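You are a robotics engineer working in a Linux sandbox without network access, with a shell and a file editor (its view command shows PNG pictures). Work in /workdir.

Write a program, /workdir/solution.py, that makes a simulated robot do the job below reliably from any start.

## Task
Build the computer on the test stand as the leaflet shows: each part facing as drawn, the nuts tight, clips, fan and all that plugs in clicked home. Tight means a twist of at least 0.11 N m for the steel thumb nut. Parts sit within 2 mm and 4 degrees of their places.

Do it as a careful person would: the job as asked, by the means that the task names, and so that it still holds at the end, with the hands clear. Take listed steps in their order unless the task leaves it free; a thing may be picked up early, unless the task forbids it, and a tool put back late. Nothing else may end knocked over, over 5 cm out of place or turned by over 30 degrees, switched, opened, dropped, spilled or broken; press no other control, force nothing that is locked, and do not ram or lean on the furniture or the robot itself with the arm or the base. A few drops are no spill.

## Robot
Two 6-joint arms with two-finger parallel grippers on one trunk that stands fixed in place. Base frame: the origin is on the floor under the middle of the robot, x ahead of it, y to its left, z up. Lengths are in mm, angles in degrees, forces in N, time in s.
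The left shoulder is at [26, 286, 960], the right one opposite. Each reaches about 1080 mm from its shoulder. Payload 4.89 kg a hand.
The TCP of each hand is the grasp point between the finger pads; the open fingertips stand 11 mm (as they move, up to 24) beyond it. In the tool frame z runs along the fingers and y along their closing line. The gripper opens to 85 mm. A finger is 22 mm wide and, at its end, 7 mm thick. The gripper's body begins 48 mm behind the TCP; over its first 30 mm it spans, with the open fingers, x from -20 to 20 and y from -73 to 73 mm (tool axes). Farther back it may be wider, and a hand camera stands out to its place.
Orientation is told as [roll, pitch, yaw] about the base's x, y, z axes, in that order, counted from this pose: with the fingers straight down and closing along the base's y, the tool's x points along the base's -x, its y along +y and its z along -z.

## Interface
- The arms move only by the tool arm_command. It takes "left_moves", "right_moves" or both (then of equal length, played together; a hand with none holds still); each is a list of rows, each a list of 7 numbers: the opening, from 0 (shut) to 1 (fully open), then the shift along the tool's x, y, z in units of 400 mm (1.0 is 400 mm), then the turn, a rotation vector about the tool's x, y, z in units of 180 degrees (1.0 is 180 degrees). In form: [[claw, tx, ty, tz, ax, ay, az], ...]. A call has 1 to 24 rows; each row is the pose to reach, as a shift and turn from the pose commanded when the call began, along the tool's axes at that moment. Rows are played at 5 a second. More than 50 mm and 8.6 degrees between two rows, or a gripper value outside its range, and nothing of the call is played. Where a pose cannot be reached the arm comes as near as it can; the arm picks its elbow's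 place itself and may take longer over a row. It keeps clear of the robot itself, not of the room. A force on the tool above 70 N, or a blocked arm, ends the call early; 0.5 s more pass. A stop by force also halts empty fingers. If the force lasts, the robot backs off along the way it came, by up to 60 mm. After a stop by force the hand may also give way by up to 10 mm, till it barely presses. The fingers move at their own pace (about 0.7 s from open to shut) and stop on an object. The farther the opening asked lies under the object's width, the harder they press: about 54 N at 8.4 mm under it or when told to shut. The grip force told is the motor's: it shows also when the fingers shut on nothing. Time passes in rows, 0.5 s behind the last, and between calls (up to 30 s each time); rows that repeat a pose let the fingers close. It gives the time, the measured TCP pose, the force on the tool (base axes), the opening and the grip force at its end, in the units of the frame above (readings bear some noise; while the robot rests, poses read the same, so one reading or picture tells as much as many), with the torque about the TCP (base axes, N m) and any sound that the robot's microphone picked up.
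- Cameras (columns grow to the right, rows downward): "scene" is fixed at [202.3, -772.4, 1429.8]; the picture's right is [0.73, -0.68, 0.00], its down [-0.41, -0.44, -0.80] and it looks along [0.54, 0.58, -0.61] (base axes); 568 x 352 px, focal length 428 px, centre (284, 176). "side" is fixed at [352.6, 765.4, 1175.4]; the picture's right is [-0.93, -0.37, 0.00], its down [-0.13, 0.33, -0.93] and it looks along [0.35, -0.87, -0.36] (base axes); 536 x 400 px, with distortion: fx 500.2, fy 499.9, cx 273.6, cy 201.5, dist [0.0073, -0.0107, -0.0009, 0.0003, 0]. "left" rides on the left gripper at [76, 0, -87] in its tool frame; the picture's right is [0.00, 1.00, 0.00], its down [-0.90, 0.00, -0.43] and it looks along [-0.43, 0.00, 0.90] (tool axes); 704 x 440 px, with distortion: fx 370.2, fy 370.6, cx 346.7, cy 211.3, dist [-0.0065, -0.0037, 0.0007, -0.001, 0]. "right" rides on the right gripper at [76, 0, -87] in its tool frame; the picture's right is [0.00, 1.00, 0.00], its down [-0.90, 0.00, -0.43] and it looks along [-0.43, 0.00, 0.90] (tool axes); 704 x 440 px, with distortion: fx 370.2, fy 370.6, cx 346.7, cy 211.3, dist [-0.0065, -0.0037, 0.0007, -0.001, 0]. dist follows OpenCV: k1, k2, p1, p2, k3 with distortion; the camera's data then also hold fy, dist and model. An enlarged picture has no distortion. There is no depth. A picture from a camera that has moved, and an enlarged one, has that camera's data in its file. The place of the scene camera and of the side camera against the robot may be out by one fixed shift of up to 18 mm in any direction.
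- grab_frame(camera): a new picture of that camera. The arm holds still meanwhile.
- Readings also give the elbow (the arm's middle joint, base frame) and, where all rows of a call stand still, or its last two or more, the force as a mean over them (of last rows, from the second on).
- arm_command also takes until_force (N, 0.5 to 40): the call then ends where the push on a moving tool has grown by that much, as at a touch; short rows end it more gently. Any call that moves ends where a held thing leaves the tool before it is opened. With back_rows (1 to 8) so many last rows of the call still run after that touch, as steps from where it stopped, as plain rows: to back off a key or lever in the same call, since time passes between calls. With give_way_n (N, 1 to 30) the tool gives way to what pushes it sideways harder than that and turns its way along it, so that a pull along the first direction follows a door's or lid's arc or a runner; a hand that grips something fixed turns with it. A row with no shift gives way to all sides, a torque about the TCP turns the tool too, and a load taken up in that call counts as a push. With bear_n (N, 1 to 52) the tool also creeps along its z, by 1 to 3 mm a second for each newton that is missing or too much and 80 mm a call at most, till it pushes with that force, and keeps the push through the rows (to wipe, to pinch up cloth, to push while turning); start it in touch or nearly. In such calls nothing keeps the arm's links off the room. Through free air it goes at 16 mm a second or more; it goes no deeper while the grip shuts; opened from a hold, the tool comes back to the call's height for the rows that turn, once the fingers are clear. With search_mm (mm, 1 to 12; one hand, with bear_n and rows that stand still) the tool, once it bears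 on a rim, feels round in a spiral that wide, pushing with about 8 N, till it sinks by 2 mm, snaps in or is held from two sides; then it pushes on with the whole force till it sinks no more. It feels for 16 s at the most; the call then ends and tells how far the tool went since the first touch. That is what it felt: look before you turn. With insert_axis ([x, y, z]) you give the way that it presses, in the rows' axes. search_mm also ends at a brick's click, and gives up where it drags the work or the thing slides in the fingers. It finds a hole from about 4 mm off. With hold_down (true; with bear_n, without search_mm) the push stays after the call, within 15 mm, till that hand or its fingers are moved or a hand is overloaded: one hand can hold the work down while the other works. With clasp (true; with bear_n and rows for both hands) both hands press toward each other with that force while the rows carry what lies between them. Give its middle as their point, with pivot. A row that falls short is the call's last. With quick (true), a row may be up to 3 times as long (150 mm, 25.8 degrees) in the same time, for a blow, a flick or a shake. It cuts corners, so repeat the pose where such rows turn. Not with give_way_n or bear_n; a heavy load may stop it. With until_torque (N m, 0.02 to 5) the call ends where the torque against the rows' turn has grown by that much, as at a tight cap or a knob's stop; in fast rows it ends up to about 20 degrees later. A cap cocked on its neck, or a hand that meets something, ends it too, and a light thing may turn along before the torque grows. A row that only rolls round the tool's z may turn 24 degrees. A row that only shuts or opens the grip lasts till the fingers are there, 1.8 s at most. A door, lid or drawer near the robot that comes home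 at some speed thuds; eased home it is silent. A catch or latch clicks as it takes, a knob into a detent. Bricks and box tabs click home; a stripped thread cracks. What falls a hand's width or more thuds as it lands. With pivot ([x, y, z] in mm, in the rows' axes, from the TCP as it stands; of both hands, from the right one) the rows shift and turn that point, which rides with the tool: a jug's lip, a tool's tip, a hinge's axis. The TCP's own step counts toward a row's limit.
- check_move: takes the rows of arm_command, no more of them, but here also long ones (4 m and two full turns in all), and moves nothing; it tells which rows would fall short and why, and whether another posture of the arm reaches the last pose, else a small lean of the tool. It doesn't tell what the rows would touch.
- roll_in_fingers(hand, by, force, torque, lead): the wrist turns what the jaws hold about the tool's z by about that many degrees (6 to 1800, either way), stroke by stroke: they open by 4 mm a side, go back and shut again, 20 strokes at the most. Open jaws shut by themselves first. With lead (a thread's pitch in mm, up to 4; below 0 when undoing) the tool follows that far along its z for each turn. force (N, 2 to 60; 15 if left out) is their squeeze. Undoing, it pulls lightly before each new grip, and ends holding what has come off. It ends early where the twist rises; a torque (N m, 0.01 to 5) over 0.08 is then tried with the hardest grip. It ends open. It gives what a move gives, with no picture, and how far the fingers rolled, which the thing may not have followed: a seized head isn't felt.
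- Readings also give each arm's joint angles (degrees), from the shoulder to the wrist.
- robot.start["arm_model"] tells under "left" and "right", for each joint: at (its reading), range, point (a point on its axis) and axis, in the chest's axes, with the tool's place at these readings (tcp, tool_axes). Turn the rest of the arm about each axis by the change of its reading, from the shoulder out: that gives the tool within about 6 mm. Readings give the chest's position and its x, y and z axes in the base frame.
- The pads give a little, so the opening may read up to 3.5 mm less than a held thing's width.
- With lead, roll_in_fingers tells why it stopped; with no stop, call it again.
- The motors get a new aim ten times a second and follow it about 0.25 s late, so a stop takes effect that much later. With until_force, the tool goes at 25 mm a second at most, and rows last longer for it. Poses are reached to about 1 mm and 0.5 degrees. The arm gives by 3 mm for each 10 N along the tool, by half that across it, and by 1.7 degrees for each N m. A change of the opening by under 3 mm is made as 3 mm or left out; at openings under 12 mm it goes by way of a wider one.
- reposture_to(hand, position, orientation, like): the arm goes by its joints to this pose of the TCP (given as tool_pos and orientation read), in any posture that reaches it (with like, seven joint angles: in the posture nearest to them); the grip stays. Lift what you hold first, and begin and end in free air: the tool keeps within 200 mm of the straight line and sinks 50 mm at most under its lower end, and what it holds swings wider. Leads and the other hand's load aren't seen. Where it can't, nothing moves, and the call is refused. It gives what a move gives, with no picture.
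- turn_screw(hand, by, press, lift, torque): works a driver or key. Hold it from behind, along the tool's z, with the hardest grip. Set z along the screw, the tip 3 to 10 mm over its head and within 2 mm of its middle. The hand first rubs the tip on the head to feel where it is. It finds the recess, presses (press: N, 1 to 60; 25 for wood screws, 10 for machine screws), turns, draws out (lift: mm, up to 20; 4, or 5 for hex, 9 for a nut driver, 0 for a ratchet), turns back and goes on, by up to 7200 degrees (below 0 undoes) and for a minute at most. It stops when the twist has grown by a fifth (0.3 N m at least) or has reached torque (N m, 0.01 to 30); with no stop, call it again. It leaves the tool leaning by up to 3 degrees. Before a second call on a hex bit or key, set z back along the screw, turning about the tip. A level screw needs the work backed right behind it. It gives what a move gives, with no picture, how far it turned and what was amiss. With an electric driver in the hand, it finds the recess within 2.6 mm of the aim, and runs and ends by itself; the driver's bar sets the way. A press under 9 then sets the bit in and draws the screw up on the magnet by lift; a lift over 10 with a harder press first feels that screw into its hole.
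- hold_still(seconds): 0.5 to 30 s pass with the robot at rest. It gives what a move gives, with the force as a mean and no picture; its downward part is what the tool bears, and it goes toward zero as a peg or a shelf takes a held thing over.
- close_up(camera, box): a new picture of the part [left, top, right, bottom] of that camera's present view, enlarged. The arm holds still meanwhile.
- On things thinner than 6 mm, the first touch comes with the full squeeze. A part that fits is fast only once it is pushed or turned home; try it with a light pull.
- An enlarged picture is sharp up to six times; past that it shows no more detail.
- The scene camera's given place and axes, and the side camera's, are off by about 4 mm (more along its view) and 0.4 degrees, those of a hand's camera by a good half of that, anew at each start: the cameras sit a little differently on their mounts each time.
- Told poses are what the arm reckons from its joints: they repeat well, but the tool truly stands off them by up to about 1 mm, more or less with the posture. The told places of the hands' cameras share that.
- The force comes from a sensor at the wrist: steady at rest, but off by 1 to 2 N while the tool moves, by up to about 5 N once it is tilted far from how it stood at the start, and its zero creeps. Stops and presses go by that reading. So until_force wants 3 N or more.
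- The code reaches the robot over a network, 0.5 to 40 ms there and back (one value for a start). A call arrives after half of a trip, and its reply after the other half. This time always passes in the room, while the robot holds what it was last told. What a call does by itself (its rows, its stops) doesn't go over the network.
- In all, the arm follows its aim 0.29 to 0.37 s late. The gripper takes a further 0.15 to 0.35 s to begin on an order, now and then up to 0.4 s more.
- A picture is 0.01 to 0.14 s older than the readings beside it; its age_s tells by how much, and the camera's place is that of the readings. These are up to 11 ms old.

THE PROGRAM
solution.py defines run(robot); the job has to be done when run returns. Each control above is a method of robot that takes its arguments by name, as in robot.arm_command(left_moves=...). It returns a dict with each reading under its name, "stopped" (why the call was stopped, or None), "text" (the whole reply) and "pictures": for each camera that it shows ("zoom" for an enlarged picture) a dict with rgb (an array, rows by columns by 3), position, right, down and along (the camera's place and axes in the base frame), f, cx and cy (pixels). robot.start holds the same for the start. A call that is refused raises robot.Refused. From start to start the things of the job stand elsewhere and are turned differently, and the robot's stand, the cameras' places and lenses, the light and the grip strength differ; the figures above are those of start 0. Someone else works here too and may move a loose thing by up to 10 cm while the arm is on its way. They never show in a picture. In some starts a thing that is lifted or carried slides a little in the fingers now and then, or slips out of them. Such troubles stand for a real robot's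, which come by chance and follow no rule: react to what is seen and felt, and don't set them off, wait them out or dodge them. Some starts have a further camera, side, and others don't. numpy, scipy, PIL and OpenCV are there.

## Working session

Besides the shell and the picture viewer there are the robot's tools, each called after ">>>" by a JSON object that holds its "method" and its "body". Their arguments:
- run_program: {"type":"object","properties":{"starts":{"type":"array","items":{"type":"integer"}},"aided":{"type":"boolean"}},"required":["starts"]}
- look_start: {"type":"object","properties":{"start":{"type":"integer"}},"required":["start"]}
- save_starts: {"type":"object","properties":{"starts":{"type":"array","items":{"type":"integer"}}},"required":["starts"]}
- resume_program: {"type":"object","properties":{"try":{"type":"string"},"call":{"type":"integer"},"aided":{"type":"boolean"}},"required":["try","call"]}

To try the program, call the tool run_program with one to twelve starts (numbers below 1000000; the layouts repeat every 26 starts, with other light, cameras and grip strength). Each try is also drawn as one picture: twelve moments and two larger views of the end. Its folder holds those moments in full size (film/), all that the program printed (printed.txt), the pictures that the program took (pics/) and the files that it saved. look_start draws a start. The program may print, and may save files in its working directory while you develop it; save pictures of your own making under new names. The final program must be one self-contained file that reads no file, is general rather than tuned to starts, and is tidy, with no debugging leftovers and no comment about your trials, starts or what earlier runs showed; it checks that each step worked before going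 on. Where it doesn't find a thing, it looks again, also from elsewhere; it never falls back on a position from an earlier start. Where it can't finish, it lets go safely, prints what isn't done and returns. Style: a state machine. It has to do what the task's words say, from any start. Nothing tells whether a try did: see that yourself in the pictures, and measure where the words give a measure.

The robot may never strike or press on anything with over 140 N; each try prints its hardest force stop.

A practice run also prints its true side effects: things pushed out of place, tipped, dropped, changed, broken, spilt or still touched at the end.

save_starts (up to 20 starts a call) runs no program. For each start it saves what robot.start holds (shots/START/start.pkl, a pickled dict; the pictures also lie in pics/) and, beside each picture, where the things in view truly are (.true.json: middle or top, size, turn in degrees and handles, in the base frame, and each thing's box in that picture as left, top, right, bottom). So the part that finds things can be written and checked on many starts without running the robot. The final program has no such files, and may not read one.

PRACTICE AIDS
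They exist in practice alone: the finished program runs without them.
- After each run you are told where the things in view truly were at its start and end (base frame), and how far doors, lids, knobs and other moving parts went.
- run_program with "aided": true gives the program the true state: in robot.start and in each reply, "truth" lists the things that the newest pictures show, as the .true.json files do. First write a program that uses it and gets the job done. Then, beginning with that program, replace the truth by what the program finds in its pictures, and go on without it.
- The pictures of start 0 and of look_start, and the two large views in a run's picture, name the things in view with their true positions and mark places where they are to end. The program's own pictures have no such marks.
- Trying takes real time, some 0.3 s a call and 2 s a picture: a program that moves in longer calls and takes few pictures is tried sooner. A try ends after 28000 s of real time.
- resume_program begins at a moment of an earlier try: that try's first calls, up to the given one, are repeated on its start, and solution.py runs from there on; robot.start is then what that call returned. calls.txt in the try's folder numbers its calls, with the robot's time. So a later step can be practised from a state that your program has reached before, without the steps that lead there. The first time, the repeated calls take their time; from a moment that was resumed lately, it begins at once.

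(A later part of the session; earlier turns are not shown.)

View /tmp/m.png

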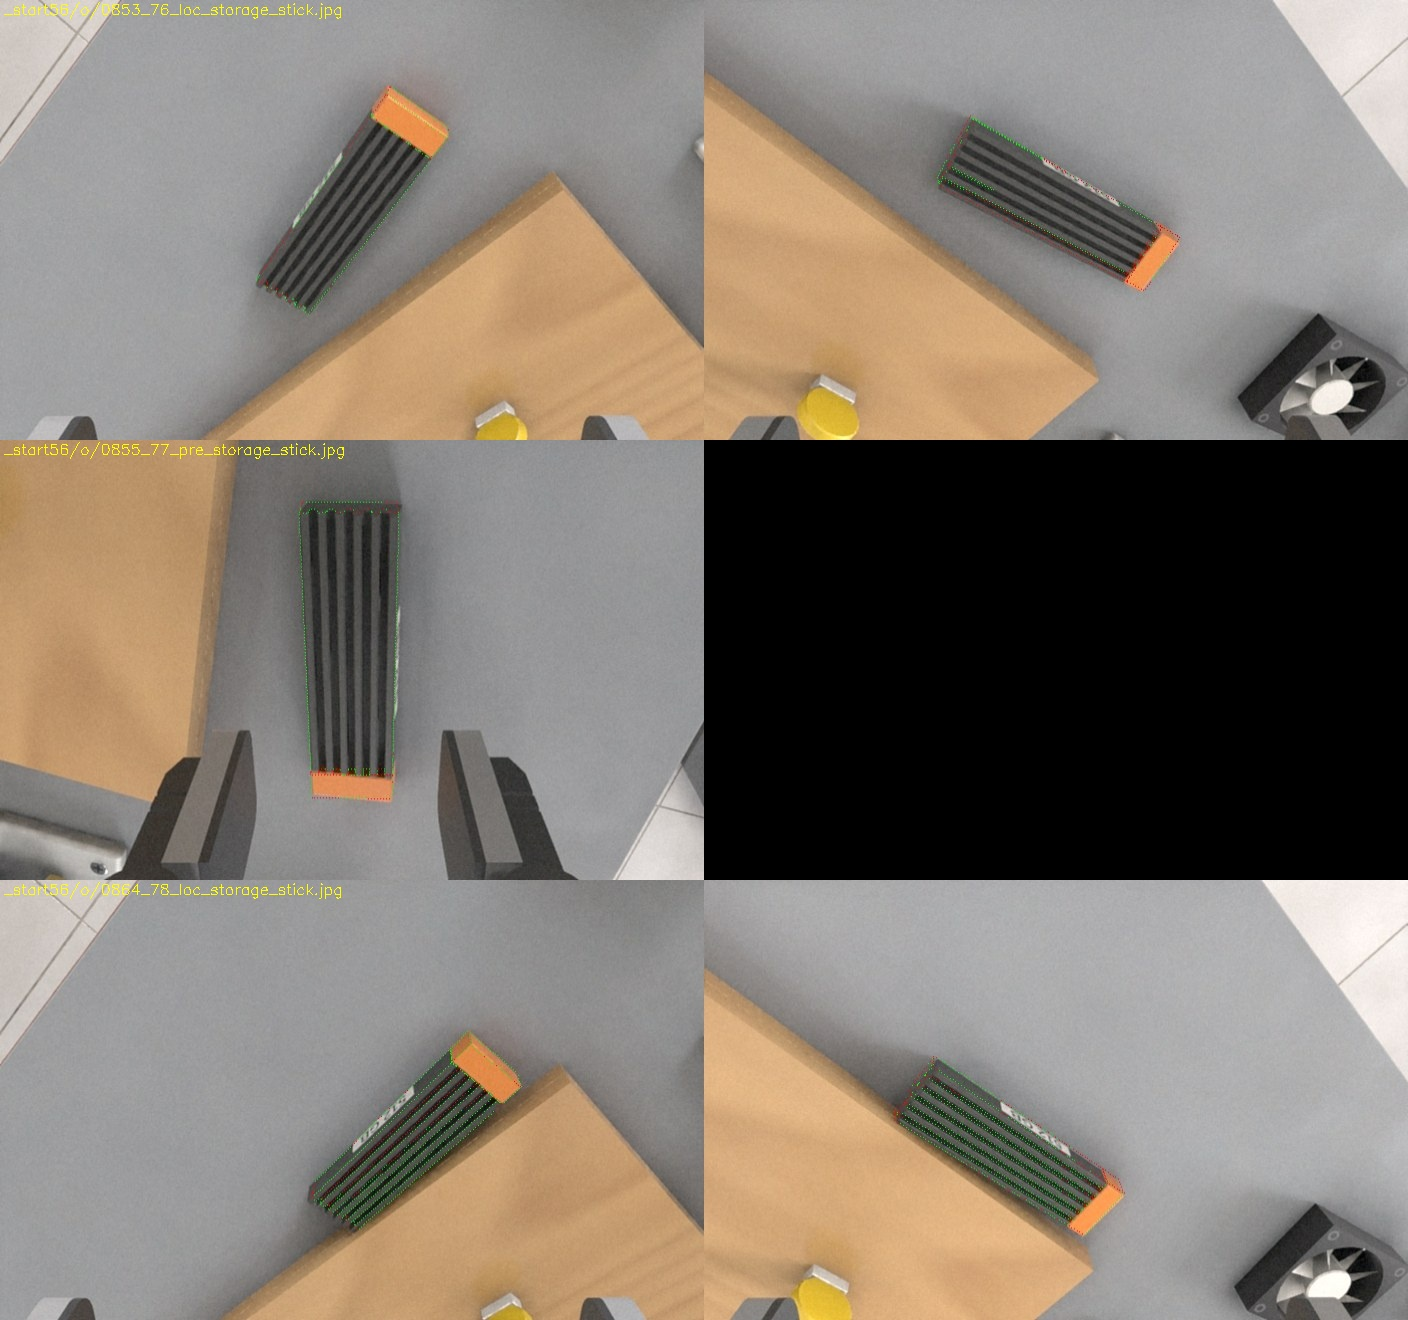

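```bash
cd /workdir && cat tools/ck.py; ls runs/049_start56/ck | tr '\n' ' ' | cut -c1-1500; cat src/h_detect.py
```

```text
"""loads the current sources + wrap; ck(run,call) gives the job at the last checkpoint <= call with a replaying robot"""
import glob,re,sys,os,pickle
W='/workdir/'
for f in sorted(glob.glob(W+'src/*.py'))+[W+'exp/wrap.py']: exec(compile(open(f).read(),f,'exec'))
sys.path.insert(0,W+'tools')
from mont import mont
print=builtins.print
def rundir(run): return W+'runs/'+run if '_' in str(run) else sorted(glob.glob(W+f'runs/*_start{run}'))[-1]
class Replay:
    class Refused(Exception): pass
    def __init__(s,d,n):
        s.R=[]
        for name in sorted(glob.glob(d+'/replies*.pkl')):
            f=open(name,'rb')
            try:
                while 1:
                    r=pickle.load(f)
                    if r[0]>n or (r[0]<0 and s.R): s.R.append(r)
            except (EOFError,pickle.UnpicklingError): pass
        if os.path.exists(d+'/start.pkl'): s.start=pickle.load(open(d+'/start.pkl','rb'))
    def __getattr__(s,name):
        def call(**k):
            if not s.R or s.R[0][1]!=name: L('replay ends at',name); raise Halt()
            n,_,r=s.R.pop(0)
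            if n<0: raise s.Refused(r)
            D.n=n; D.truth=r.get('truth',D.truth); D.t=r.get('t',D.t)
            return dict(r,pictures={c:dict(p,rgb=cv2.imdecode(p['rgb'],1)) for c,p in r['pictures'].items()})
        return call
def ck(run,call=10**6,name=''):
    d=rundir(run); D.out='/tmp'; F=[f for f in sorted(glob.glob(d+f'/ck/*{name}.pkl')) if int(os.path.basename(f)[:4])<=call]
    if not F:
        D.job=Job(Replay(d,0)); D.n=0; return D.job,State.CALIBRATE
    F=sorted(F,key=os.path.getmtime); n=int(os.path.basename(F[-1])[:4]); job,name,D.n=loader(F[-1],Replay(d,n)); D.job=job
    return job,State[name.upper()]
def replay(run,call,until,name=''):
    job,st=ck(run,call,name); D.stop_call=until
    try: job.run(st)
    except Halt: pass
    return job
if sys.argv[0].endswith('ck.py'): replay(sys.argv[1],int(sys.argv[2]),int(sys.argv[3]))
0081_choose.pkl 0081_locate.pkl 0091_carry.pkl 0096_choose.pkl 0096_locate.pkl 0106_carry.pkl 0111_choose.pkl 0111_locate.pkl 0121_carry.pkl 0126_choose.pkl 0126_locate.pkl 0136_carry.pkl 0141_choose.pkl 0141_locate.pkl 0154_choose.pkl 0154_locate.pkl 0167_choose.pkl 0167_locate.pkl 0180_choose.pkl 0180_locate.pkl 0194_choose.pkl 0194_locate.pkl 0208_choose.pkl 0208_locate.pkl 0223_choose.pkl 0223_locate.pkl 0237_choose.pkl 0237_locate.pkl 0251_choose.pkl 0251_locate.pkl 0255_choose.pkl 0259_choose.pkl 0259_locate.pkl 0273_choose.pkl 0273_locate.pkl 0286_choose.pkl 0286_locate.pkl 0299_choose.pkl 0299_locate.pkl 0313_choose.pkl 0313_locate.pkl 0328_choose.pkl 0328_locate.pkl 0342_choose.pkl 0342_locate.pkl 0355_choose.pkl 0355_locate.pkl 0369_choose.pkl 0369_locate.pkl 0374_choose.pkl 0378_choose.pkl 0378_locate.pkl 0382_choose.pkl 0382_locate.pkl 0394_carry.pkl 0409_choose.pkl 0413_choose.pkl 0413_locate.pkl 0423_carry.pkl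 0435_tighten.pkl 0468_choose.pkl 0468_locate.pkl 0480_carry.pkl 0493_tighten.pkl 0607_choose.pkl 0607_locate.pkl 0620_carry.pkl 0634_tighten.pkl 0663_choose.pkl 0663_locate.pkl 0676_carry.pkl 0689_tighten.pkl 0751_choose.pkl 0751_locate.pkl 0765_carry.pkl 0792_carry.pkl 0797_choose.pkl 0797_locate.pkl 0808_carry.pkl 0836_choose.pkl 0841_choose.pkl 0841_locate.pkl 0849_choose.pkl 0849_locate.pkl 0860_choose.pkl 0860_locate.pkl 0864_choose.pkl 0864_locate.pkl 0868_choose.pkl 0872_choose.pkl 0872_locate.pkl 0882_carry.pkl 0887_choose.pkl 0887_locate.pkl 0899_


# ----------------------------------------------------------------------------
# Finding things: templates are tried on the view from above, and the best places are fitted.
# ----------------------------------------------------------------------------

EDGE_BINS = 8
UNSEEN = 0.45


class Template:
    """What a kind shows from above with one side up: patches of colour and edges, as probe points."""

    def __init__(self, kind, up):
        shape, size = kind.shape, 110
        self.rest = shape.resting(up)
        grain = shape.radius / 50
        above = View(np.zeros((size, size, 3), np.uint8), 5000 / grain, (54.5, 54.5), pose(EZ * 5000, np.diag([1, -1, -1])), 1.0)
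        pixels = np.indices((size, size), float).reshape(2, -1).T
        depth, owner, colours, _ = trace([(shape, self.rest)], above, pixels)
        points = above.position + above.rays(pixels) * np.where(owner == 0, depth, 5000)[:, None]
        broad, thin = [], []
        for colour in np.unique(colours[owner == 0], axis=0):
            mask = np.all(colours == colour, axis=1).reshape(size, size)
            cells = mask.sum() * (grain / kind.cell) ** 2
            patch = np.random.default_rng(0).permutation(points[mask.ravel()])[:int(np.clip(math.sqrt(cells), 4, 16))]
            if cells > 10:
                width = 2 * (ndimage.distance_transform_edt(mask).max() - 0.5) * grain
                (broad if width > 1.4 * kind.cell else thin).append((tuple(colour), patch, cells))
        telling = max(broad + thin, key=lambda patch: length(colour_features(patch[0])[1:]))
        mostly_broad = sum(cells for _, _, cells in broad) > 2.3 * sum(cells for _, _, cells in thin)
        self.patches = broad + [patch for patch in thin if patch is telling or not mostly_broad]
        edges = EdgeSamples(shape, self.rest, above, 0.1)
        chosen = np.searchsorted(np.cumsum(edges.clear) / edges.clear.sum(), (np.arange(32) + 0.5) / 32)
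        self.edge_headings = np.degrees(np.arctan2(-edges.across[chosen, 1], edges.across[chosen, 0]))
        self.probes = np.concatenate([patch for _, patch, _ in self.patches] + [edges.points[chosen]])
        self.sizes = np.array([len(patch) for _, patch, _ in self.patches] + [len(chosen)])
        self.radius = float(length(points[owner == 0, :2]).max())
        turns = kind.turns if abs(up[2]) > 0.99 else 1
        count = 1 if turns == ROUND else math.ceil(2 * math.pi * self.radius / turns / (1.6 * kind.cell))
        self.yaws = np.arange(count) * 360.0 / turns / count


@functools.lru_cache(maxsize=None)
def template_of(kind, up):
    return Template(kind, vec(*up))


class TopView:
    """A view laid on a level plane round a point, with maps of where each colour and each edge direction shows."""

    def __init__(self, view, middle, radius, rim, cell, shows):
        self.view, self.cell, self.level = view, cell, middle[2]
        self.size = 2 * int((1.1 * (radius + rim) + 10) / cell) + 1
        self.corner = middle[:2] - cell * (self.size // 2)
        rows, columns = np.indices((self.size, self.size))
        self.places = self.corner + cell * np.stack([columns, rows], -1)
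        points = np.dstack([self.places, np.full(rows.shape, self.level)])
        pixels, depth = view.project(points)
        self.seen = view.holds(pixels, 1) & (depth > 20) & ~view.behind_fingers(pixels)
        stride = int(np.clip(round(0.5 * cell * view.scale_at(middle)), 1, 4))
        self.pixels, self.features = pixels, view.sample(pixels, stride)
        self.edges = self._edge_maps(0.03 + 2 * view.grain(stride))
        self.any_edge = functools.reduce(np.maximum, self.edges) * self.seen
        self.wanted = self.seen & (length(self.places - middle[:2]) < radius) & shows(view, points)
        self._colours = {}

    def _widened(self, values):
        values = cv2.dilate(np.where(self.seen, values, UNSEEN).astype(np.float32), np.ones((3, 3)))
        return cv2.blur(values, (2, 2), anchor=(0, 0)) / 2 + cv2.blur(values, (2, 2), anchor=(1, 1)) / 2

    def _edge_maps(self, floor):
        gx, gy = (cv2.Sobel(self.features, cv2.CV_32F, *order, scale=0.25) for order in ((1, 0), (0, 1)))
        xx, xy, yy = dot(gx, gx)[..., 0], dot(gx, gy)[..., 0], dot(gy, gy)[..., 0]
        strength = (xx + yy) / (xx + yy + (2 * floor) ** 2)
        double = np.arctan2(2 * xy, xx - yy)
        return [self._widened(strength * np.maximum(np.cos(double - np.float32(2 * np.pi * k / EDGE_BINS)), 0))
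                for k in range(EDGE_BINS)]

    def colour(self, colour):
        if colour not in self._colours:
            expected = expected_features(vec(*colour), EZ).astype(np.float32)
            self._colours[colour] = self._widened(colour_match(self.features, expected) * self.view.novelty(self.pixels, colour))
        return self._colours[colour]

    def _seeds(self, template):
        """The cells round which all of a template's colours, and edges, show in about the right amounts."""
        window = (2 * int(template.radius / self.cell) + 1,) * 2
        amounts = [cv2.boxFilter(np.maximum(self.colour(colour) - UNSEEN, 0), -1, window, normalize=False) / (0.55 * cells)
                   for colour, _, cells in template.patches]
        shares = np.minimum(amounts + [cv2.blur(self.any_edge, window) / 0.25], 1)
        return self.places[(shares.prod(0) > 0.25) & self.wanted]

    def _values(self, template, seeds, probes, every=1):
        """For some of the probes, each yaw (or every second) and each seed, the value of the probe's map."""
        eye, angles = self.view.position, template.yaws[::every]
        points = template.probes[probes]
        grow = ((eye[2] - self.level) / (eye[2] - self.level - points[:, 2]))[:, None, None]
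        starts = np.rint((eye[:2] + (seeds - eye[:2]) * grow - self.corner) / self.cell)
        offsets = points[:, None, :1] * direction(angles) + points[:, None, 1:2] * direction(angles + 90)
        patch_layers = np.repeat(EDGE_BINS + np.arange(len(template.patches)), template.sizes[:-1])
        bins = np.rint((template.edge_headings[:, None] + angles) * EDGE_BINS / 180) % EDGE_BINS
        layers = np.vstack([np.tile(patch_layers[:, None], len(angles)), bins])[probes]
        steps = np.rint(offsets * grow / self.cell) @ (1, self.size, 0) + layers * self.size ** 2
        maps = np.array(self.edges + [self.colour(colour) for colour, _, _ in template.patches])
        return maps.take(steps.astype(np.intp)[:, :, None] + (starts @ (1, self.size)).astype(np.intp)[:, None], mode="clip")

    def scores(self, template, seeds):
        """How well a template matches at each seed and yaw."""
        values = self._values(template, seeds, np.arange(len(template.probes)))
        means = np.array([part.mean(0) for part in np.split(values, np.cumsum(template.sizes)[:-1])])
        return (means[-1] * np.exp(np.average(np.log(0.05 + 0.95 * means[:-1]), 0, template.sizes[:-1]))).T

    def matches(self, template, count, witnesses=()):
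        """The best places of a template, as (score, pose); witnesses are other views of the plane that have to agree."""
        seeds, some = self._seeds(template), np.arange(0, len(template.probes), 3)
        most, tops = max(80, 6000 // len(template.yaws)), (self, *witnesses)
        if len(seeds) > most:
            pieces = np.array_split(seeds, math.ceil(len(seeds) / (4 * most)))
            rough = np.concatenate([sum(top._values(template, piece, some, 2).sum(0) for top in tops).max(0) for piece in pieces])
            seeds = seeds[np.argsort(-rough)[:most]]
        if not len(seeds):
            return []
        scores = np.prod([top.scores(template, seeds) for top in tops], 0) ** (1 / len(tops))
        best, found = scores.max(1), []
        while len(found) < count and best.max() > 0.15:
            k = best.argmax()
            found.append((best[k], pose((*seeds[k], self.level), rot(EZ, template.yaws[scores[k].argmax()])) @ template.rest))
            best[length(seeds - seeds[k]) < max(0.35 * template.radius, 10)] = 0
        return found


def candidates(kinds, sights, all_ups=False, shows=lambda view, points: True):
    """Template matches for each kind, the best first, as (score, pose, view).

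    Sights are (view, middle, radius); shows tells which points are worth searching in a view.
    """
    found = {kind: [] for kind in kinds}
    for view, middle, radius in sights:
        for cell in {kind.cell for kind in kinds}:
            alike = [kind for kind in kinds if kind.cell == cell]
            top = TopView(view, middle, radius, max(kind.shape.radius for kind in alike), cell, shows)
            for kind in alike:
                for up in kind.ups + kind.other_ups * all_ups:
                    found[kind] += [(*match, view) for match in top.matches(template_of(kind, tuple(up)), 3 * kind.count)]
    return {kind: sorted(matches, key=lambda match: -match[0]) for kind, matches in found.items()}


def leaning_candidates(kind, views, middle, radius, rises, shows=lambda view, points: True):
    """The same for a thing that may lean in any way, with its lowest point at one of the rises over a middle.

    All views have to show it.
    """
    ups = []
    for axis, angle in itertools.product((EY, EX, EZ), range(0, 360, 18)):
        up = rot(axis, angle) @ np.roll(axis, 1)
        if all(angle_between(yaws(72 if kind.turns == ROUND else kind.turns) @ up, other).min() > 8 for other in ups):
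            ups.append(up)
    found = [[] for _ in ups]
    for rise in rises:
        first, *others = (TopView(view, middle + rise * EZ, radius, kind.shape.radius, kind.cell, shows) for view in views)
        for up, matches in zip(ups, found):
            matches += [(*match, first.view) for match in first.matches(template_of(kind, tuple(up)), 2, others)]
    ranked = [(score * 0.88 ** rank, placed, view) for matches in found
              for rank, (score, placed, view) in enumerate(sorted(matches, key=lambda match: -match[0]))]
    return sorted(ranked, key=lambda match: -match[0])


def best_views(views, point, count=3):
    """The views that show a point largest, and well inside the picture."""
    rated = []
    for view in views:
        pixel, depth = view.project(point)
        if depth > 20 and view.holds(pixel, 12) and not view.behind_fingers(pixel):
            rated.append((view.scale_at(point) * unit(view.position - point)[2] ** 2, view))
    return [view for _, view in sorted(rated, key=lambda item: -item[0])[:count]]


def judge(kind, placed, views, others):
    """How well a placed thing explains the views, from 0 to about 1."""
    edges = edge_quality(kind.shape, placed, views, others, budget=200, tolerance=0.5)[0]
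    return kind.faint * edges * colour_quality(kind.shape, placed, views, others)


def spun(kind, placed, spin):
    """A pose turned about the thing's middle by a rotation given in its own frame."""
    return placed @ pose(kind.shape.centre - spin @ kind.shape.centre, spin)


def look_alikes(kind, placed):
    """The other ways round that have nearly the outline of a pose."""
    spins = [rot(axis, 180) for axis in (EX, EY, EZ)[:0 if kind is NUT else 1 if kind.turns > 1 else 3]]
    return [spun(kind, placed, spin) for spin in spins + [rot(EZ, 90), rot(EZ, -90)] * (kind is PROCESSOR)]


def near_misses(kind, placed):
    """The poses that a fit may have just missed: levelled, and shifted by one fin."""
    level = spun(kind, placed, rot_between(kind.side_up(placed), placed[2, :3]))
    pitch = EX * 3.55 if kind is COOLER else EY * 4 if kind is STICK else None
    return [level] + ([] if pitch is None else [level @ pose(pitch), level @ pose(-pitch)])


def refine(kind, start, views, others, reach, thorough=False):
    """Fit a kind to views from a rough pose, trying the other ways round, too.  Gives (score, pose)."""
    lean, budget, finest = 12 if kind.grips else 0.3, 250 if thorough else 120, 0.6 if thorough else 1.0

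    def rated(placed):
        return judge(kind, placed, views, others) * kind.likelihood(placed), placed

    def fitted(placed, within):
        prior = placed, stiffness((3 * within, 3 * within, 12 if kind.grips else 1), (lean, lean, 10))
        return rated(fit_shape(kind.shape, placed, views, within, prior, others, budget=budget, finest=finest).pose)

    def best_of(results):
        return max(results, key=lambda result: result[0])

    best = fitted(start, reach)
    if best[0] > 0.08:
        rivals = sorted(map(rated, look_alikes(kind, best[1])), key=lambda result: -result[0])[:1 + thorough]
        best = best_of([best] + [fitted(placed, 2) for score, placed in rivals if score > 0.6 * best[0]])
        best = best_of([best] + [fitted(placed, 2.5) for placed in near_misses(kind, best[1]) * thorough])
    return best


def nut_way_round(placed, axis):
    """A nut's pose with its top toward an axis: its two faces look alike."""
    return placed if placed[:3, 2] @ axis >= 0 else spun(NUT, placed, rot(EY, 180))


def hole_contrasts(placed, views):
    """For a clip's two ends, how much darker the middle is than the rim; not a number for an end that does not show."""
    ring, contrasts = direction(np.arange(0, 360, 30)), []
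    for height, outward in ((0, -EZ), (34, EZ)):
        view = min(views, key=lambda v: angle_between(placed[:3, :3] @ outward, v.position - placed[:3, 3]))
        middle, rim = (np.median(view.sample(view.project(apply(placed, ring * radius + EZ * height))[0])[:, 0]) for radius in (1.3, 4.3))
        shows = angle_between(placed[:3, :3] @ outward, view.position - placed[:3, 3]) < 72
        contrasts.append(rim - middle if shows else np.nan)
    return vec(*contrasts)


def clip_way_round(placed, views):
    """A clip's pose with its hole at the end that shows one."""
    lower, upper = np.nan_to_num(hole_contrasts(placed, views), nan=0.15)
    return placed if lower >= upper else spun(CLIP, placed, rot(EX, 180))
```

```bash
cd /workdir && cat src/n_crew.py; cat exp/wrap.py
```

```text
# ----------------------------------------------------------------------------
# Both arms in the scene: getting about and looking.
# ----------------------------------------------------------------------------

# Changes to a wished view's tilt, azimuth and range, the smallest first.
WISH_CHANGES = sorted(itertools.product((0, 14, -14, 27, 40), (0, 20, -20, 40, -40, 65, -65, 95, -95), (0, 70, 160, 300)),
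                      key=lambda change: abs(change[0]) / 14 + abs(change[1]) / 30 + change[2] / 70)
SURVEY_PLACES = [(x, y) for k, x in enumerate(range(-450, 451, 150)) for y in (-175, -5, 165)[::1 - 2 * (k % 2)]
                 if y < 100 or abs(x) > 160]
SIGHT_RADIUS = 125.0
VIEW_GAP, VIEW_HEIGHT = 18.0, 48.0


def look_for_stand(arms, swings):
    """Draw both arms back and find the stand from high above.  Gives its rough pose, or None."""
    def swing(arm, angle):
        arm.arrive(arm.kinematics.forward(postures_between(arm.kinematics, arm.posture, home_posture(angle))), FULL_OPENING)

    views = []
    for arm in arms:
        swing(arm, HOME_SWING)
    for arm in arms:
        own = []
        for angle in swings:
            swing(arm, angle)
            own.append(arm.look())
        swing(arm, HOME_SWING)
        arm.gain[:] = 1.25 * bench_gain(own)
        views += own
    return find_stand(views)


class Lookout:
    """Moves the arms through free air, one at a time, and finds things with their cameras."""

    def __init__(self, arms, scene):
        self.arms, self.scene, self.planner = arms, scene, Planner(scene, arms)
        self.other = self.planner.other

    def nearest_arm(self, point):
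        return min(self.arms, key=lambda arm: length(arm.kinematics.base - point) + 1e4 * bool(arm.grasp))

    def _in_the_way(self, arm):
        other = self.other(arm)
        return Boxes.joined([self.scene.obstacles(), other.boxes(other.posture, other.opening, other.grasp)])

    def _fly(self, arm, goal, opening):
        rows = find_route(arm, goal, arm.opening if opening is None else opening, self._in_the_way(arm), self.scene.level)
        if rows:
            later = arm.asked if opening is None else opening
            arm.arrive(rows, np.where(np.arange(len(rows)) < len(rows) // 2, min(arm.asked, later), later))
        return bool(rows)

    def park(self, arm):
        """Send an empty hand home."""
        home = arm.kinematics.forward(home_posture())
        if not arm.grasp and distance(arm.aim, home)[0] > 20:
            self._fly(arm, home, FULL_OPENING)

    def travel(self, arm, goal, opening=None):
        """Bring a hand to a pose, with the other arm out of its way."""
        self.park(self.other(arm))
        if not self._fly(arm, goal, opening):
            raise Trouble(f"there is no clear way for the {arm.name} arm")

    def observe(self, arm, point, half, wish, targets=None, but=None):
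        """A picture of a point from as near a wished (tilt, azimuth, range) as reach and a clear sight allow, or None."""
        other = self.other(arm)
        self.park(other)
        eyes = [eye_at(point, *vec(*wish) + change) for change in WISH_CHANGES if wish[0] + change[0] < 72]
        screens = Boxes.joined([other.boxes(other.posture, other.opening)]
                               + [thing.boxes() for thing in self.scene.things if thing is not but and not thing.held])
        obstacles = Boxes.joined([self._in_the_way(arm), Boxes.at([(*BENCH_AREA, (0, VIEW_HEIGHT - VIEW_GAP))], self.scene.stand.pose)])

        @functools.cache
        def hidden(k):
            return np.mean(sight_lines(eyes[k], [point] if targets is None else targets).gaps(screens, 1) < 0)

        def roomy_viewpoints():
            for least, most in ((-1, 0.15), (0.15, 0.6), (0.6, 1)):
                for k, eye in enumerate(eyes):
                    tools = viewpoints(arm, eye, point)[:8] if least < hidden(k) <= most else []
                    if len(tools):
                        yield from tools[arm.boxes(arm.kinematics.solve(tools), FULL_OPENING).gaps(obstacles, VIEW_GAP) >= VIEW_GAP][:2]

        for tool in itertools.islice(roomy_viewpoints(), 10):
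            if self._fly(arm, tool, FULL_OPENING):
                return arm.look(point, half)
        return None

    def calibrate_cameras(self):
        """Find each camera's mount and colour balance, and with them the exact poses of stand and leaflet."""
        stand, found = self.scene.stand, []
        for arm in self.arms:
            self.park(self.other(arm))
            pad_views = []
            for opening in (70, 25):
                arm.set_opening(opening)
                pad_views.append(arm.look(apply(arm.pose, 5 * EZ), max(22, 0.42 * opening)))
            middle = stand.pose[:3, 3] + 10 * EZ
            toward = heading(arm.kinematics.base - middle)
            views = [self.observe(arm, middle, None, (32, toward + turn, 300), but=stand) for turn in (-65, 0, 65)]
            views = [view for view in views if view]
            if not views:
                raise Trouble(f"the {arm.name} camera cannot get a view of the stand")
            arm.gain[:] = bench_gain(views, stand.pose)
            for view in views:
                view.gain = arm.gain
            rough = fit_shape(STAND.shape, stand.pose, views, 30, finest=4).pose
            found.append((calibrate(arm, pad_views, views, rough, (8, 5, 3, 2, 1.2, 0.8)), views))
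        ranges = [np.mean([length(view.position - middle) for view in views]) for _, views in found]
        mean = blend(found[0][0], found[1][0], ranges[0] ** 4 / (ranges[0] ** 4 + ranges[1] ** 4))
        stand.pose = pose(mean[:3, 3], rot(EZ, heading(mean[:3, 0])))
        self.scene.fit_leaflet(found[0][1] + found[1][1])

    def sweep(self, places, tilt, turn, range_mm):
        """Pictures of places, from a side that is turned from the robot's, as sights for Scene.discover."""
        sights = []
        for place in sorted(places, key=lambda place: self.nearest_arm(place).name):
            arm = self.nearest_arm(place)
            view = self.observe(arm, place, None, (tilt, heading(arm.kinematics.base - place) + turn, range_mm), [place + 45 * EZ])
            if view:
                sights.append((view, place, SIGHT_RADIUS * range_mm / 255))
        return sights

    def survey(self, tilt, turn, shift):
        """Sights of the whole bench."""
        return self.sweep(apply(self.scene.stand.pose, [(x + shift, y, 6) for x, y in SURVEY_PLACES]), tilt, turn, 255)

    def close_views(self, thing):
        """Two enlarged pictures of a thing; a lying clip is seen from one of its ends."""
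        arm, shape = self.nearest_arm(thing.centre), thing.kind.shape
        toward = arm.kinematics.base - thing.centre
        tilt, azimuth, apart = 28, heading(toward), 55
        if thing.kind is CLIP and abs(thing.pose[2, 2]) < 0.7:
            tilt, azimuth, apart = 45, heading(thing.pose[:3, 2] * np.sign(thing.pose[:3, 2] @ toward)), 28
        corners = apply(thing.pose, shape.corners)
        targets = 0.8 * corners[np.argsort(corners[:, 2])[4:]] + 0.2 * thing.centre + 3 * EZ
        views = [self.observe(arm, thing.centre, shape.radius + 30, (tilt, azimuth + turn, 190 + 0.6 * shape.radius), targets, thing)
                 for turn in (-apart, apart)]
        return [view for view in views if view]

    def locate(self, thing, least):
        """Find a loose thing exactly, and those of its near neighbours that show well.  Tells whether it is there."""
        views = self.close_views(thing)
        if not views or not self.scene.relocate(thing, views, least):
            return False
        for other in self.scene.near(thing.centre, thing.kind.shape.radius + 15, thing):
            if other.loose and not other.exact and other.boxes().gaps(thing.boxes(), 22)[0] < 22 and len(best_views(views, other.centre)) > 1:
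                self.scene.relocate(other, views, 0.6)
        return True

    def register(self, view, base, point, held=()):
        """Correct a view's place by the stand or the board as it shows round a point.  Gives the correction."""
        radius = 75 if base.kind is BOARD else 200
        others = list(held) + [thing.body for thing in self.scene.near(point, radius, base) if thing.kind.grips]
        seen = fit_shape(base.kind.shape, base.pose, [view], 3, (base.pose, stiffness(1.5, 0.4)), others, (point, radius)).pose
        correction = base.pose @ inverse(seen)
        view.camera, view.blockers = correction @ view.camera, [(shape, correction @ placed) for shape, placed in view.blockers]
        return correction
import pickle,time,re,sys,os,traceback,io,resource,builtins
import warnings; warnings.simplefilter('ignore')
np.set_printoptions(suppress=True,linewidth=200,precision=1)
class D: log=None; n=0; t=0; shots=0; job=None; truth=[]; out='.'; stop_step=99; stop_call=10**9; draw=True
KINDS={k.name:k for k in PARTS+FIXTURES+[STAND,PEDESTAL,LEAFLET]}
def L(*a): builtins.print(f'[{D.n}]',*a,file=D.log or sys.stdout,flush=True)
def print(*a): L('>>',*a)
def eul(T): return np.round(Rotation.from_matrix(T[:3,:3]).as_euler('xyz',degrees=True),1)
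def show(T): return f'{np.round(T[:3,3],1)}{eul(T)}'
def loc(T): return show(inverse(D.job.scene.stand.pose)@T)
class Halt(BaseException): pass
class Rec:
    def __init__(s,robot): s.r=robot; s.start=robot.start; s.Refused=robot.Refused; s.f=open('replies.pkl','wb'); s.k=0
    def __getattr__(s,name):
        f=getattr(s.r,name)
        def call(**k):
            try: rep=f(**k)
            except s.Refused as e: L('REFUSED',name,e); pickle.dump((-1,name,str(e)),s.f); raise
            D.n+=1; D.t=rep.get('t',D.t); D.truth=rep.get('truth',D.truth)
            r=dict(rep,pictures={c:dict(p,rgb=cv2.imencode('.png',p['rgb'],[16,1])[1]) for c,p in rep['pictures'].items()} if name=='close_up' else {})
            pickle.dump((D.n,name,r),s.f); s.f.flush()
            if s.f.tell()>3e7: s.k+=1; s.f.close(); s.f=open(f'replies_{s.k:03d}.pkl','wb')
            if rep.get('stopped') and not ('until_force' in k or 'until_torque' in k) or rep.get('stopped') and 'asked' not in rep['stopped']: L('STOP',rep['stopped'][:200])
            for l in rep['text'].splitlines():
                if not re.match(r't:|left_|right_|chest|stopped|truth|picture|zoom|(left|right) joints|[\d.]+ times',l): L('TXT',l[:160])
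            if 'pictures' in rep and name!='close_up' and rep['pictures']: L('extra pictures',list(rep['pictures']))
            return rep
        return call
def overlay(view,bodies,gamma=0.75):
    im=(255*np.clip((view.rgb*view.gain)[:,:,::-1]/255.,0,1)**gamma).astype(np.uint8)
    for k,(sh,T) in enumerate(bodies):
        s=EdgeSamples(sh,T,view,0.3,[b for j,b in enumerate(bodies) if j!=k],budget=1000)
        if not s.count: continue
        for p,g in zip(s.pixels,s.agreement(1.5)):
            x,y=int(round(p[0])),int(round(p[1]))
            if 0<=y<im.shape[0] and 0<=x<im.shape[1]: im[y,x]=(0,255,0) if g>0.25 else (0,0,255)
    return im
def shot(tag,views,bodies=()):
    if not D.draw: return
    os.makedirs(D.out+'/o',exist_ok=True); D.shots+=1
    cv2.imwrite(f'{D.out}/o/{D.n:04d}_{D.shots%100:02d}_{tag.replace(" ","_")}.jpg',np.hstack([cv2.resize(overlay(v,list(bodies)),(704,440)) for v in views]),[1,88])
def hook(cls,name,after=None,before=None):
    raw=cls.__dict__[name] if isinstance(cls,type) else cls[name]; static=isinstance(raw,staticmethod); f=raw.__func__ if static else raw
    def g(*a,**k):
        x=before(*a,**k) if before else None
        r=f(*a,**k)
        if after: after(r,x,*a,**k)
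        return r
    if isinstance(cls,type): setattr(cls,name,staticmethod(g) if static else g)
    else: cls[name]=g
def wtxt(w): return 'NONE' if w is None else f"{w.arm.name[0]}{w.cost:.0f}/t{angle_between(w.tool[:3,2],-EZ):.0f}"+(f"/w{w.grasp.width:.0f}{'R'*(not w.grasp.exact)} in part {show(inverse(w.grasp.hold))}" if w.grasp else f' shift {w.shift}')
def true_err(thing):
    c=[t for t in D.truth if thing.kind.name.split()[-1] in t['name'] and 'centre' in t]
    t=min(c,key=lambda t:length(thing.centre-t['centre']),default=None)
    return f"{np.round(thing.centre-t['centre'],1)} tilt {t.get('tilt')}" if c else ''
def a_reloc(r,x,sc,thing,views,*a):
    L('  relocate',thing.kind.name,r,f'{thing.score:.2f}',loc(thing.pose),'moved',np.round(thing.centre-x,1),'err',true_err(thing)); shot('loc_'+thing.kind.name,views,[thing.body])
hook(Scene,"relocate",a_reloc,lambda sc,t,v,*a:t.centre)
def a_disc(r,x,sc,sights,kinds,*a):
    L('  discovered',[(t.kind.name,round(float(t.score),2),np.round(sc.local(t.centre)).astype(int).tolist()) for t in sc.things if t not in x],'missing',[k.name for k in PARTS if sc.missing(k)])
    if len(sights)<4 and sights: shot('search',[s[0] for s in sights],[t.body for t in sc.things if t not in x])
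hook(Scene,'discover',a_disc,lambda sc,*a:list(sc.things))
hook(Scene,'fit_leaflet',lambda r,x,sc,v:L('  stand',show(sc.stand.pose),'leaflet',loc(sc.leaflet.pose)))
hook(globals(),'calibrate',lambda r,x,arm,p,s,*a:L('  calib',arm.name,len(s),show(inverse(arm.told_mount)@arm.mount),'stand',show(r),'gain',np.round(arm.gain*100)))
def a_held(r,x,tool,grasp,views,others):
    L('  held',len(views),f'{r[0]:.2f}','change in tool',np.r_[(inverse(tool)@r[1])[:3,3]-grasp.hold[:3,3]],rot_vector(inverse(tool)@r[1]@inverse(grasp.hold))); shot('held_'+grasp.thing.kind.name,views,[(grasp.thing.kind.shape,r[1])]+list(others))
hook(Crew,'_fit_held',a_held)
hook(Lookout,'register',lambda r,x,c,view,base,point,held=():L('  register',np.round(apply(r,point)-point,1),rot_vector(r)))
hook(Lookout,'observe',lambda r,x,c,arm,*a,**k:r or L('  NO VIEW',arm.name))
def b_bear(p,*a): D.bear=p.goal
def a_bear(r,x,p,*a): D.bear=None; r is None or L('  seek',r)
hook(Push,'bear',a_bear,b_bear); hook(Push,'seek',a_bear,b_bear); D.bear=None
def a_play(r,x,arm,poses,openings=None,**k):
    if D.bear is not None:
        if len(poses)>2: L('    ','seek' if k else 'at',arm.pose[:3,3]-D.bear[:3,3],rot_vector(arm.pose@inverse(D.bear)),'F',arm.force,'STOPPED'*bool(r))
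    elif 'until_force' in k: L('  feel',k,bool(r),arm.pose[:3,3]-poses[-1][:3,3],'F',arm.force)
    if 'until_torque' in k: D.strokes=getattr(D,'strokes',0)+1
    if 'until_torque' in k and (r or k['until_torque']>.2): L('  stroke',D.strokes,k,bool(r),'short',round(float(distance(arm.pose,poses[-1])[1])),'op',arm.opening); D.strokes=0
hook(Arm,'play',a_play)
hook(Arm,'grips',lambda r,x,arm,w,*a:r and w==15 or L('  grips',r,arm.opening,round(w,1)))
hook(Arm,'settle',lambda r,x,arm,g:L('  settle',arm.pose[:3,3]-g[:3,3],rot_vector(arm.pose@inverse(g))))
hook(Arm,'look',lambda r,x,arm,*a:setattr(D,'view',r))
def a_seat(r,x,c,thing,base,arm=None): L('  seat error',np.round(r,1)); shot('seat_'+thing.kind.name,[D.view],[thing.body,base.body])
hook(Crew,'seat_error',a_seat)
def b_close(c,arm,tool,*a):
    w=D.job.way; L('  pregrasp',np.round(tool[:3,3]-w.tool[:3,3],1),'open',round(arm.asked,1)); shot('pre_'+w.grasp.thing.kind.name,[D.view],[(w.grasp.thing.kind.shape,tool@w.grasp.hold)])
hook(Crew,'_close_in',None,b_close)
for _n in('way_to_seat','way_aside','way_to_nudge','way_to_turn','way_over','way_to_press'): hook(Planner,_n,lambda r,x,*a,_n=_n,**k:(r or _n!='way_to_turn') and L('  '+_n,wtxt(r),f'{time.process_time()-x:.1f}s'),lambda *a,**k:time.process_time())
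hook(Planner,'strokes',lambda r,x,p,arm,nut:L('  strokes',arm.name,round(r[0],1),r[2],'tilt',round(float(angle_between(r[1][:3,2],-EZ)))))
class Pk(pickle.Pickler):
    def persistent_id(s,o):
        if isinstance(o,Kind): return 'K'+o.name
        if o is D.job.robot: return 'R'
        if isinstance(o,type) and o.__module__==Job.__module__: return 'C'+o.__name__
    def reducer_override(s,o):
        if type(o).__module__==Job.__module__ and not isinstance(o,type) and hasattr(o,'__dict__') and type(o).__name__!='function': return object.__new__,(type(o),),o.__dict__
        return NotImplemented
def loader(f,robot):
    class U(pickle.Unpickler):
        def persistent_load(s,p): return robot if p=='R' else KINDS[p[1:]] if p[0]=='K' else globals()[p[1:]]
    return U(open(f,'rb')).load()
def b_state(name):
    def b(job):
        D.job=job; L(name.upper(),job.thing.kind.name if job.thing else '',f'step {job.step} t={D.t:.0f} cpu={time.process_time():.0f}',wtxt(job.way) if name in('insert','put_down') else '')
        if name in('choose','carry','tighten','locate') and D.out=='.':
            os.makedirs('ck',exist_ok=True); Pk(open(f'ck/{D.n:04d}_{name}.pkl','wb')).dump((job,name,D.n))
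        if job.step>=D.stop_step or D.n>=D.stop_call: raise Halt()
    return b
for _s in State:
    if _s is not State.DONE: hook(Job,_s.name.lower(),None,b_state(_s.name.lower()))
def run(robot):
    D.log=open('log.txt','w'); t0=time.time(); cfg={}
    if os.path.exists('/workdir/cfg.py'): exec(open('/workdir/cfg.py').read(),cfg)
    D.stop_step=cfg.get('stop_step',99); robot=Rec(robot)
    if cfg.get('steps'):
        sig=lambda st:np.r_[st['left_tool_pos'],st['pictures']['scene']['position']]
        lay=cfg.get('layout') if robot.start['t']>0 else min(cfg['steps'],key=lambda k:np.abs(sig(pickle.load(open(f'/workdir/shots/{k}/start.pkl','rb')))-sig(robot.start)).sum())
        if cfg['steps'][lay]: STEPS[:]=[STEPS[k] for k in cfg['steps'][lay]]
        L('layout',lay,[k.name for k,_ in STEPS]); D.lay=lay
    if cfg.get('pre'): exec(open('/workdir/exp/'+cfg['pre']).read(),globals())
    try:
        if cfg.get('resume') and robot.start['t']>0:
            job,name,D.n=loader('/workdir/runs/'+cfg['resume'],robot); D.job=job
            if cfg.get('exp'): exec(open('/workdir/exp/'+cfg['exp']).read(),globals())
            job.run(State[name.upper()])
        else:
            pickle.dump(robot.start,open('start.pkl','wb')); D.job=Job(robot); D.job.run()
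    except Halt: pass
    except Exception: L(traceback.format_exc()); builtins.print(traceback.format_exc()[-500:])
    builtins.print(f'step {D.job.step} calls {D.n} t {D.t:.0f} real {time.time()-t0:.0f} cpu {time.process_time():.0f} mem {resource.getrusage(0).ru_maxrss//1024}')
```

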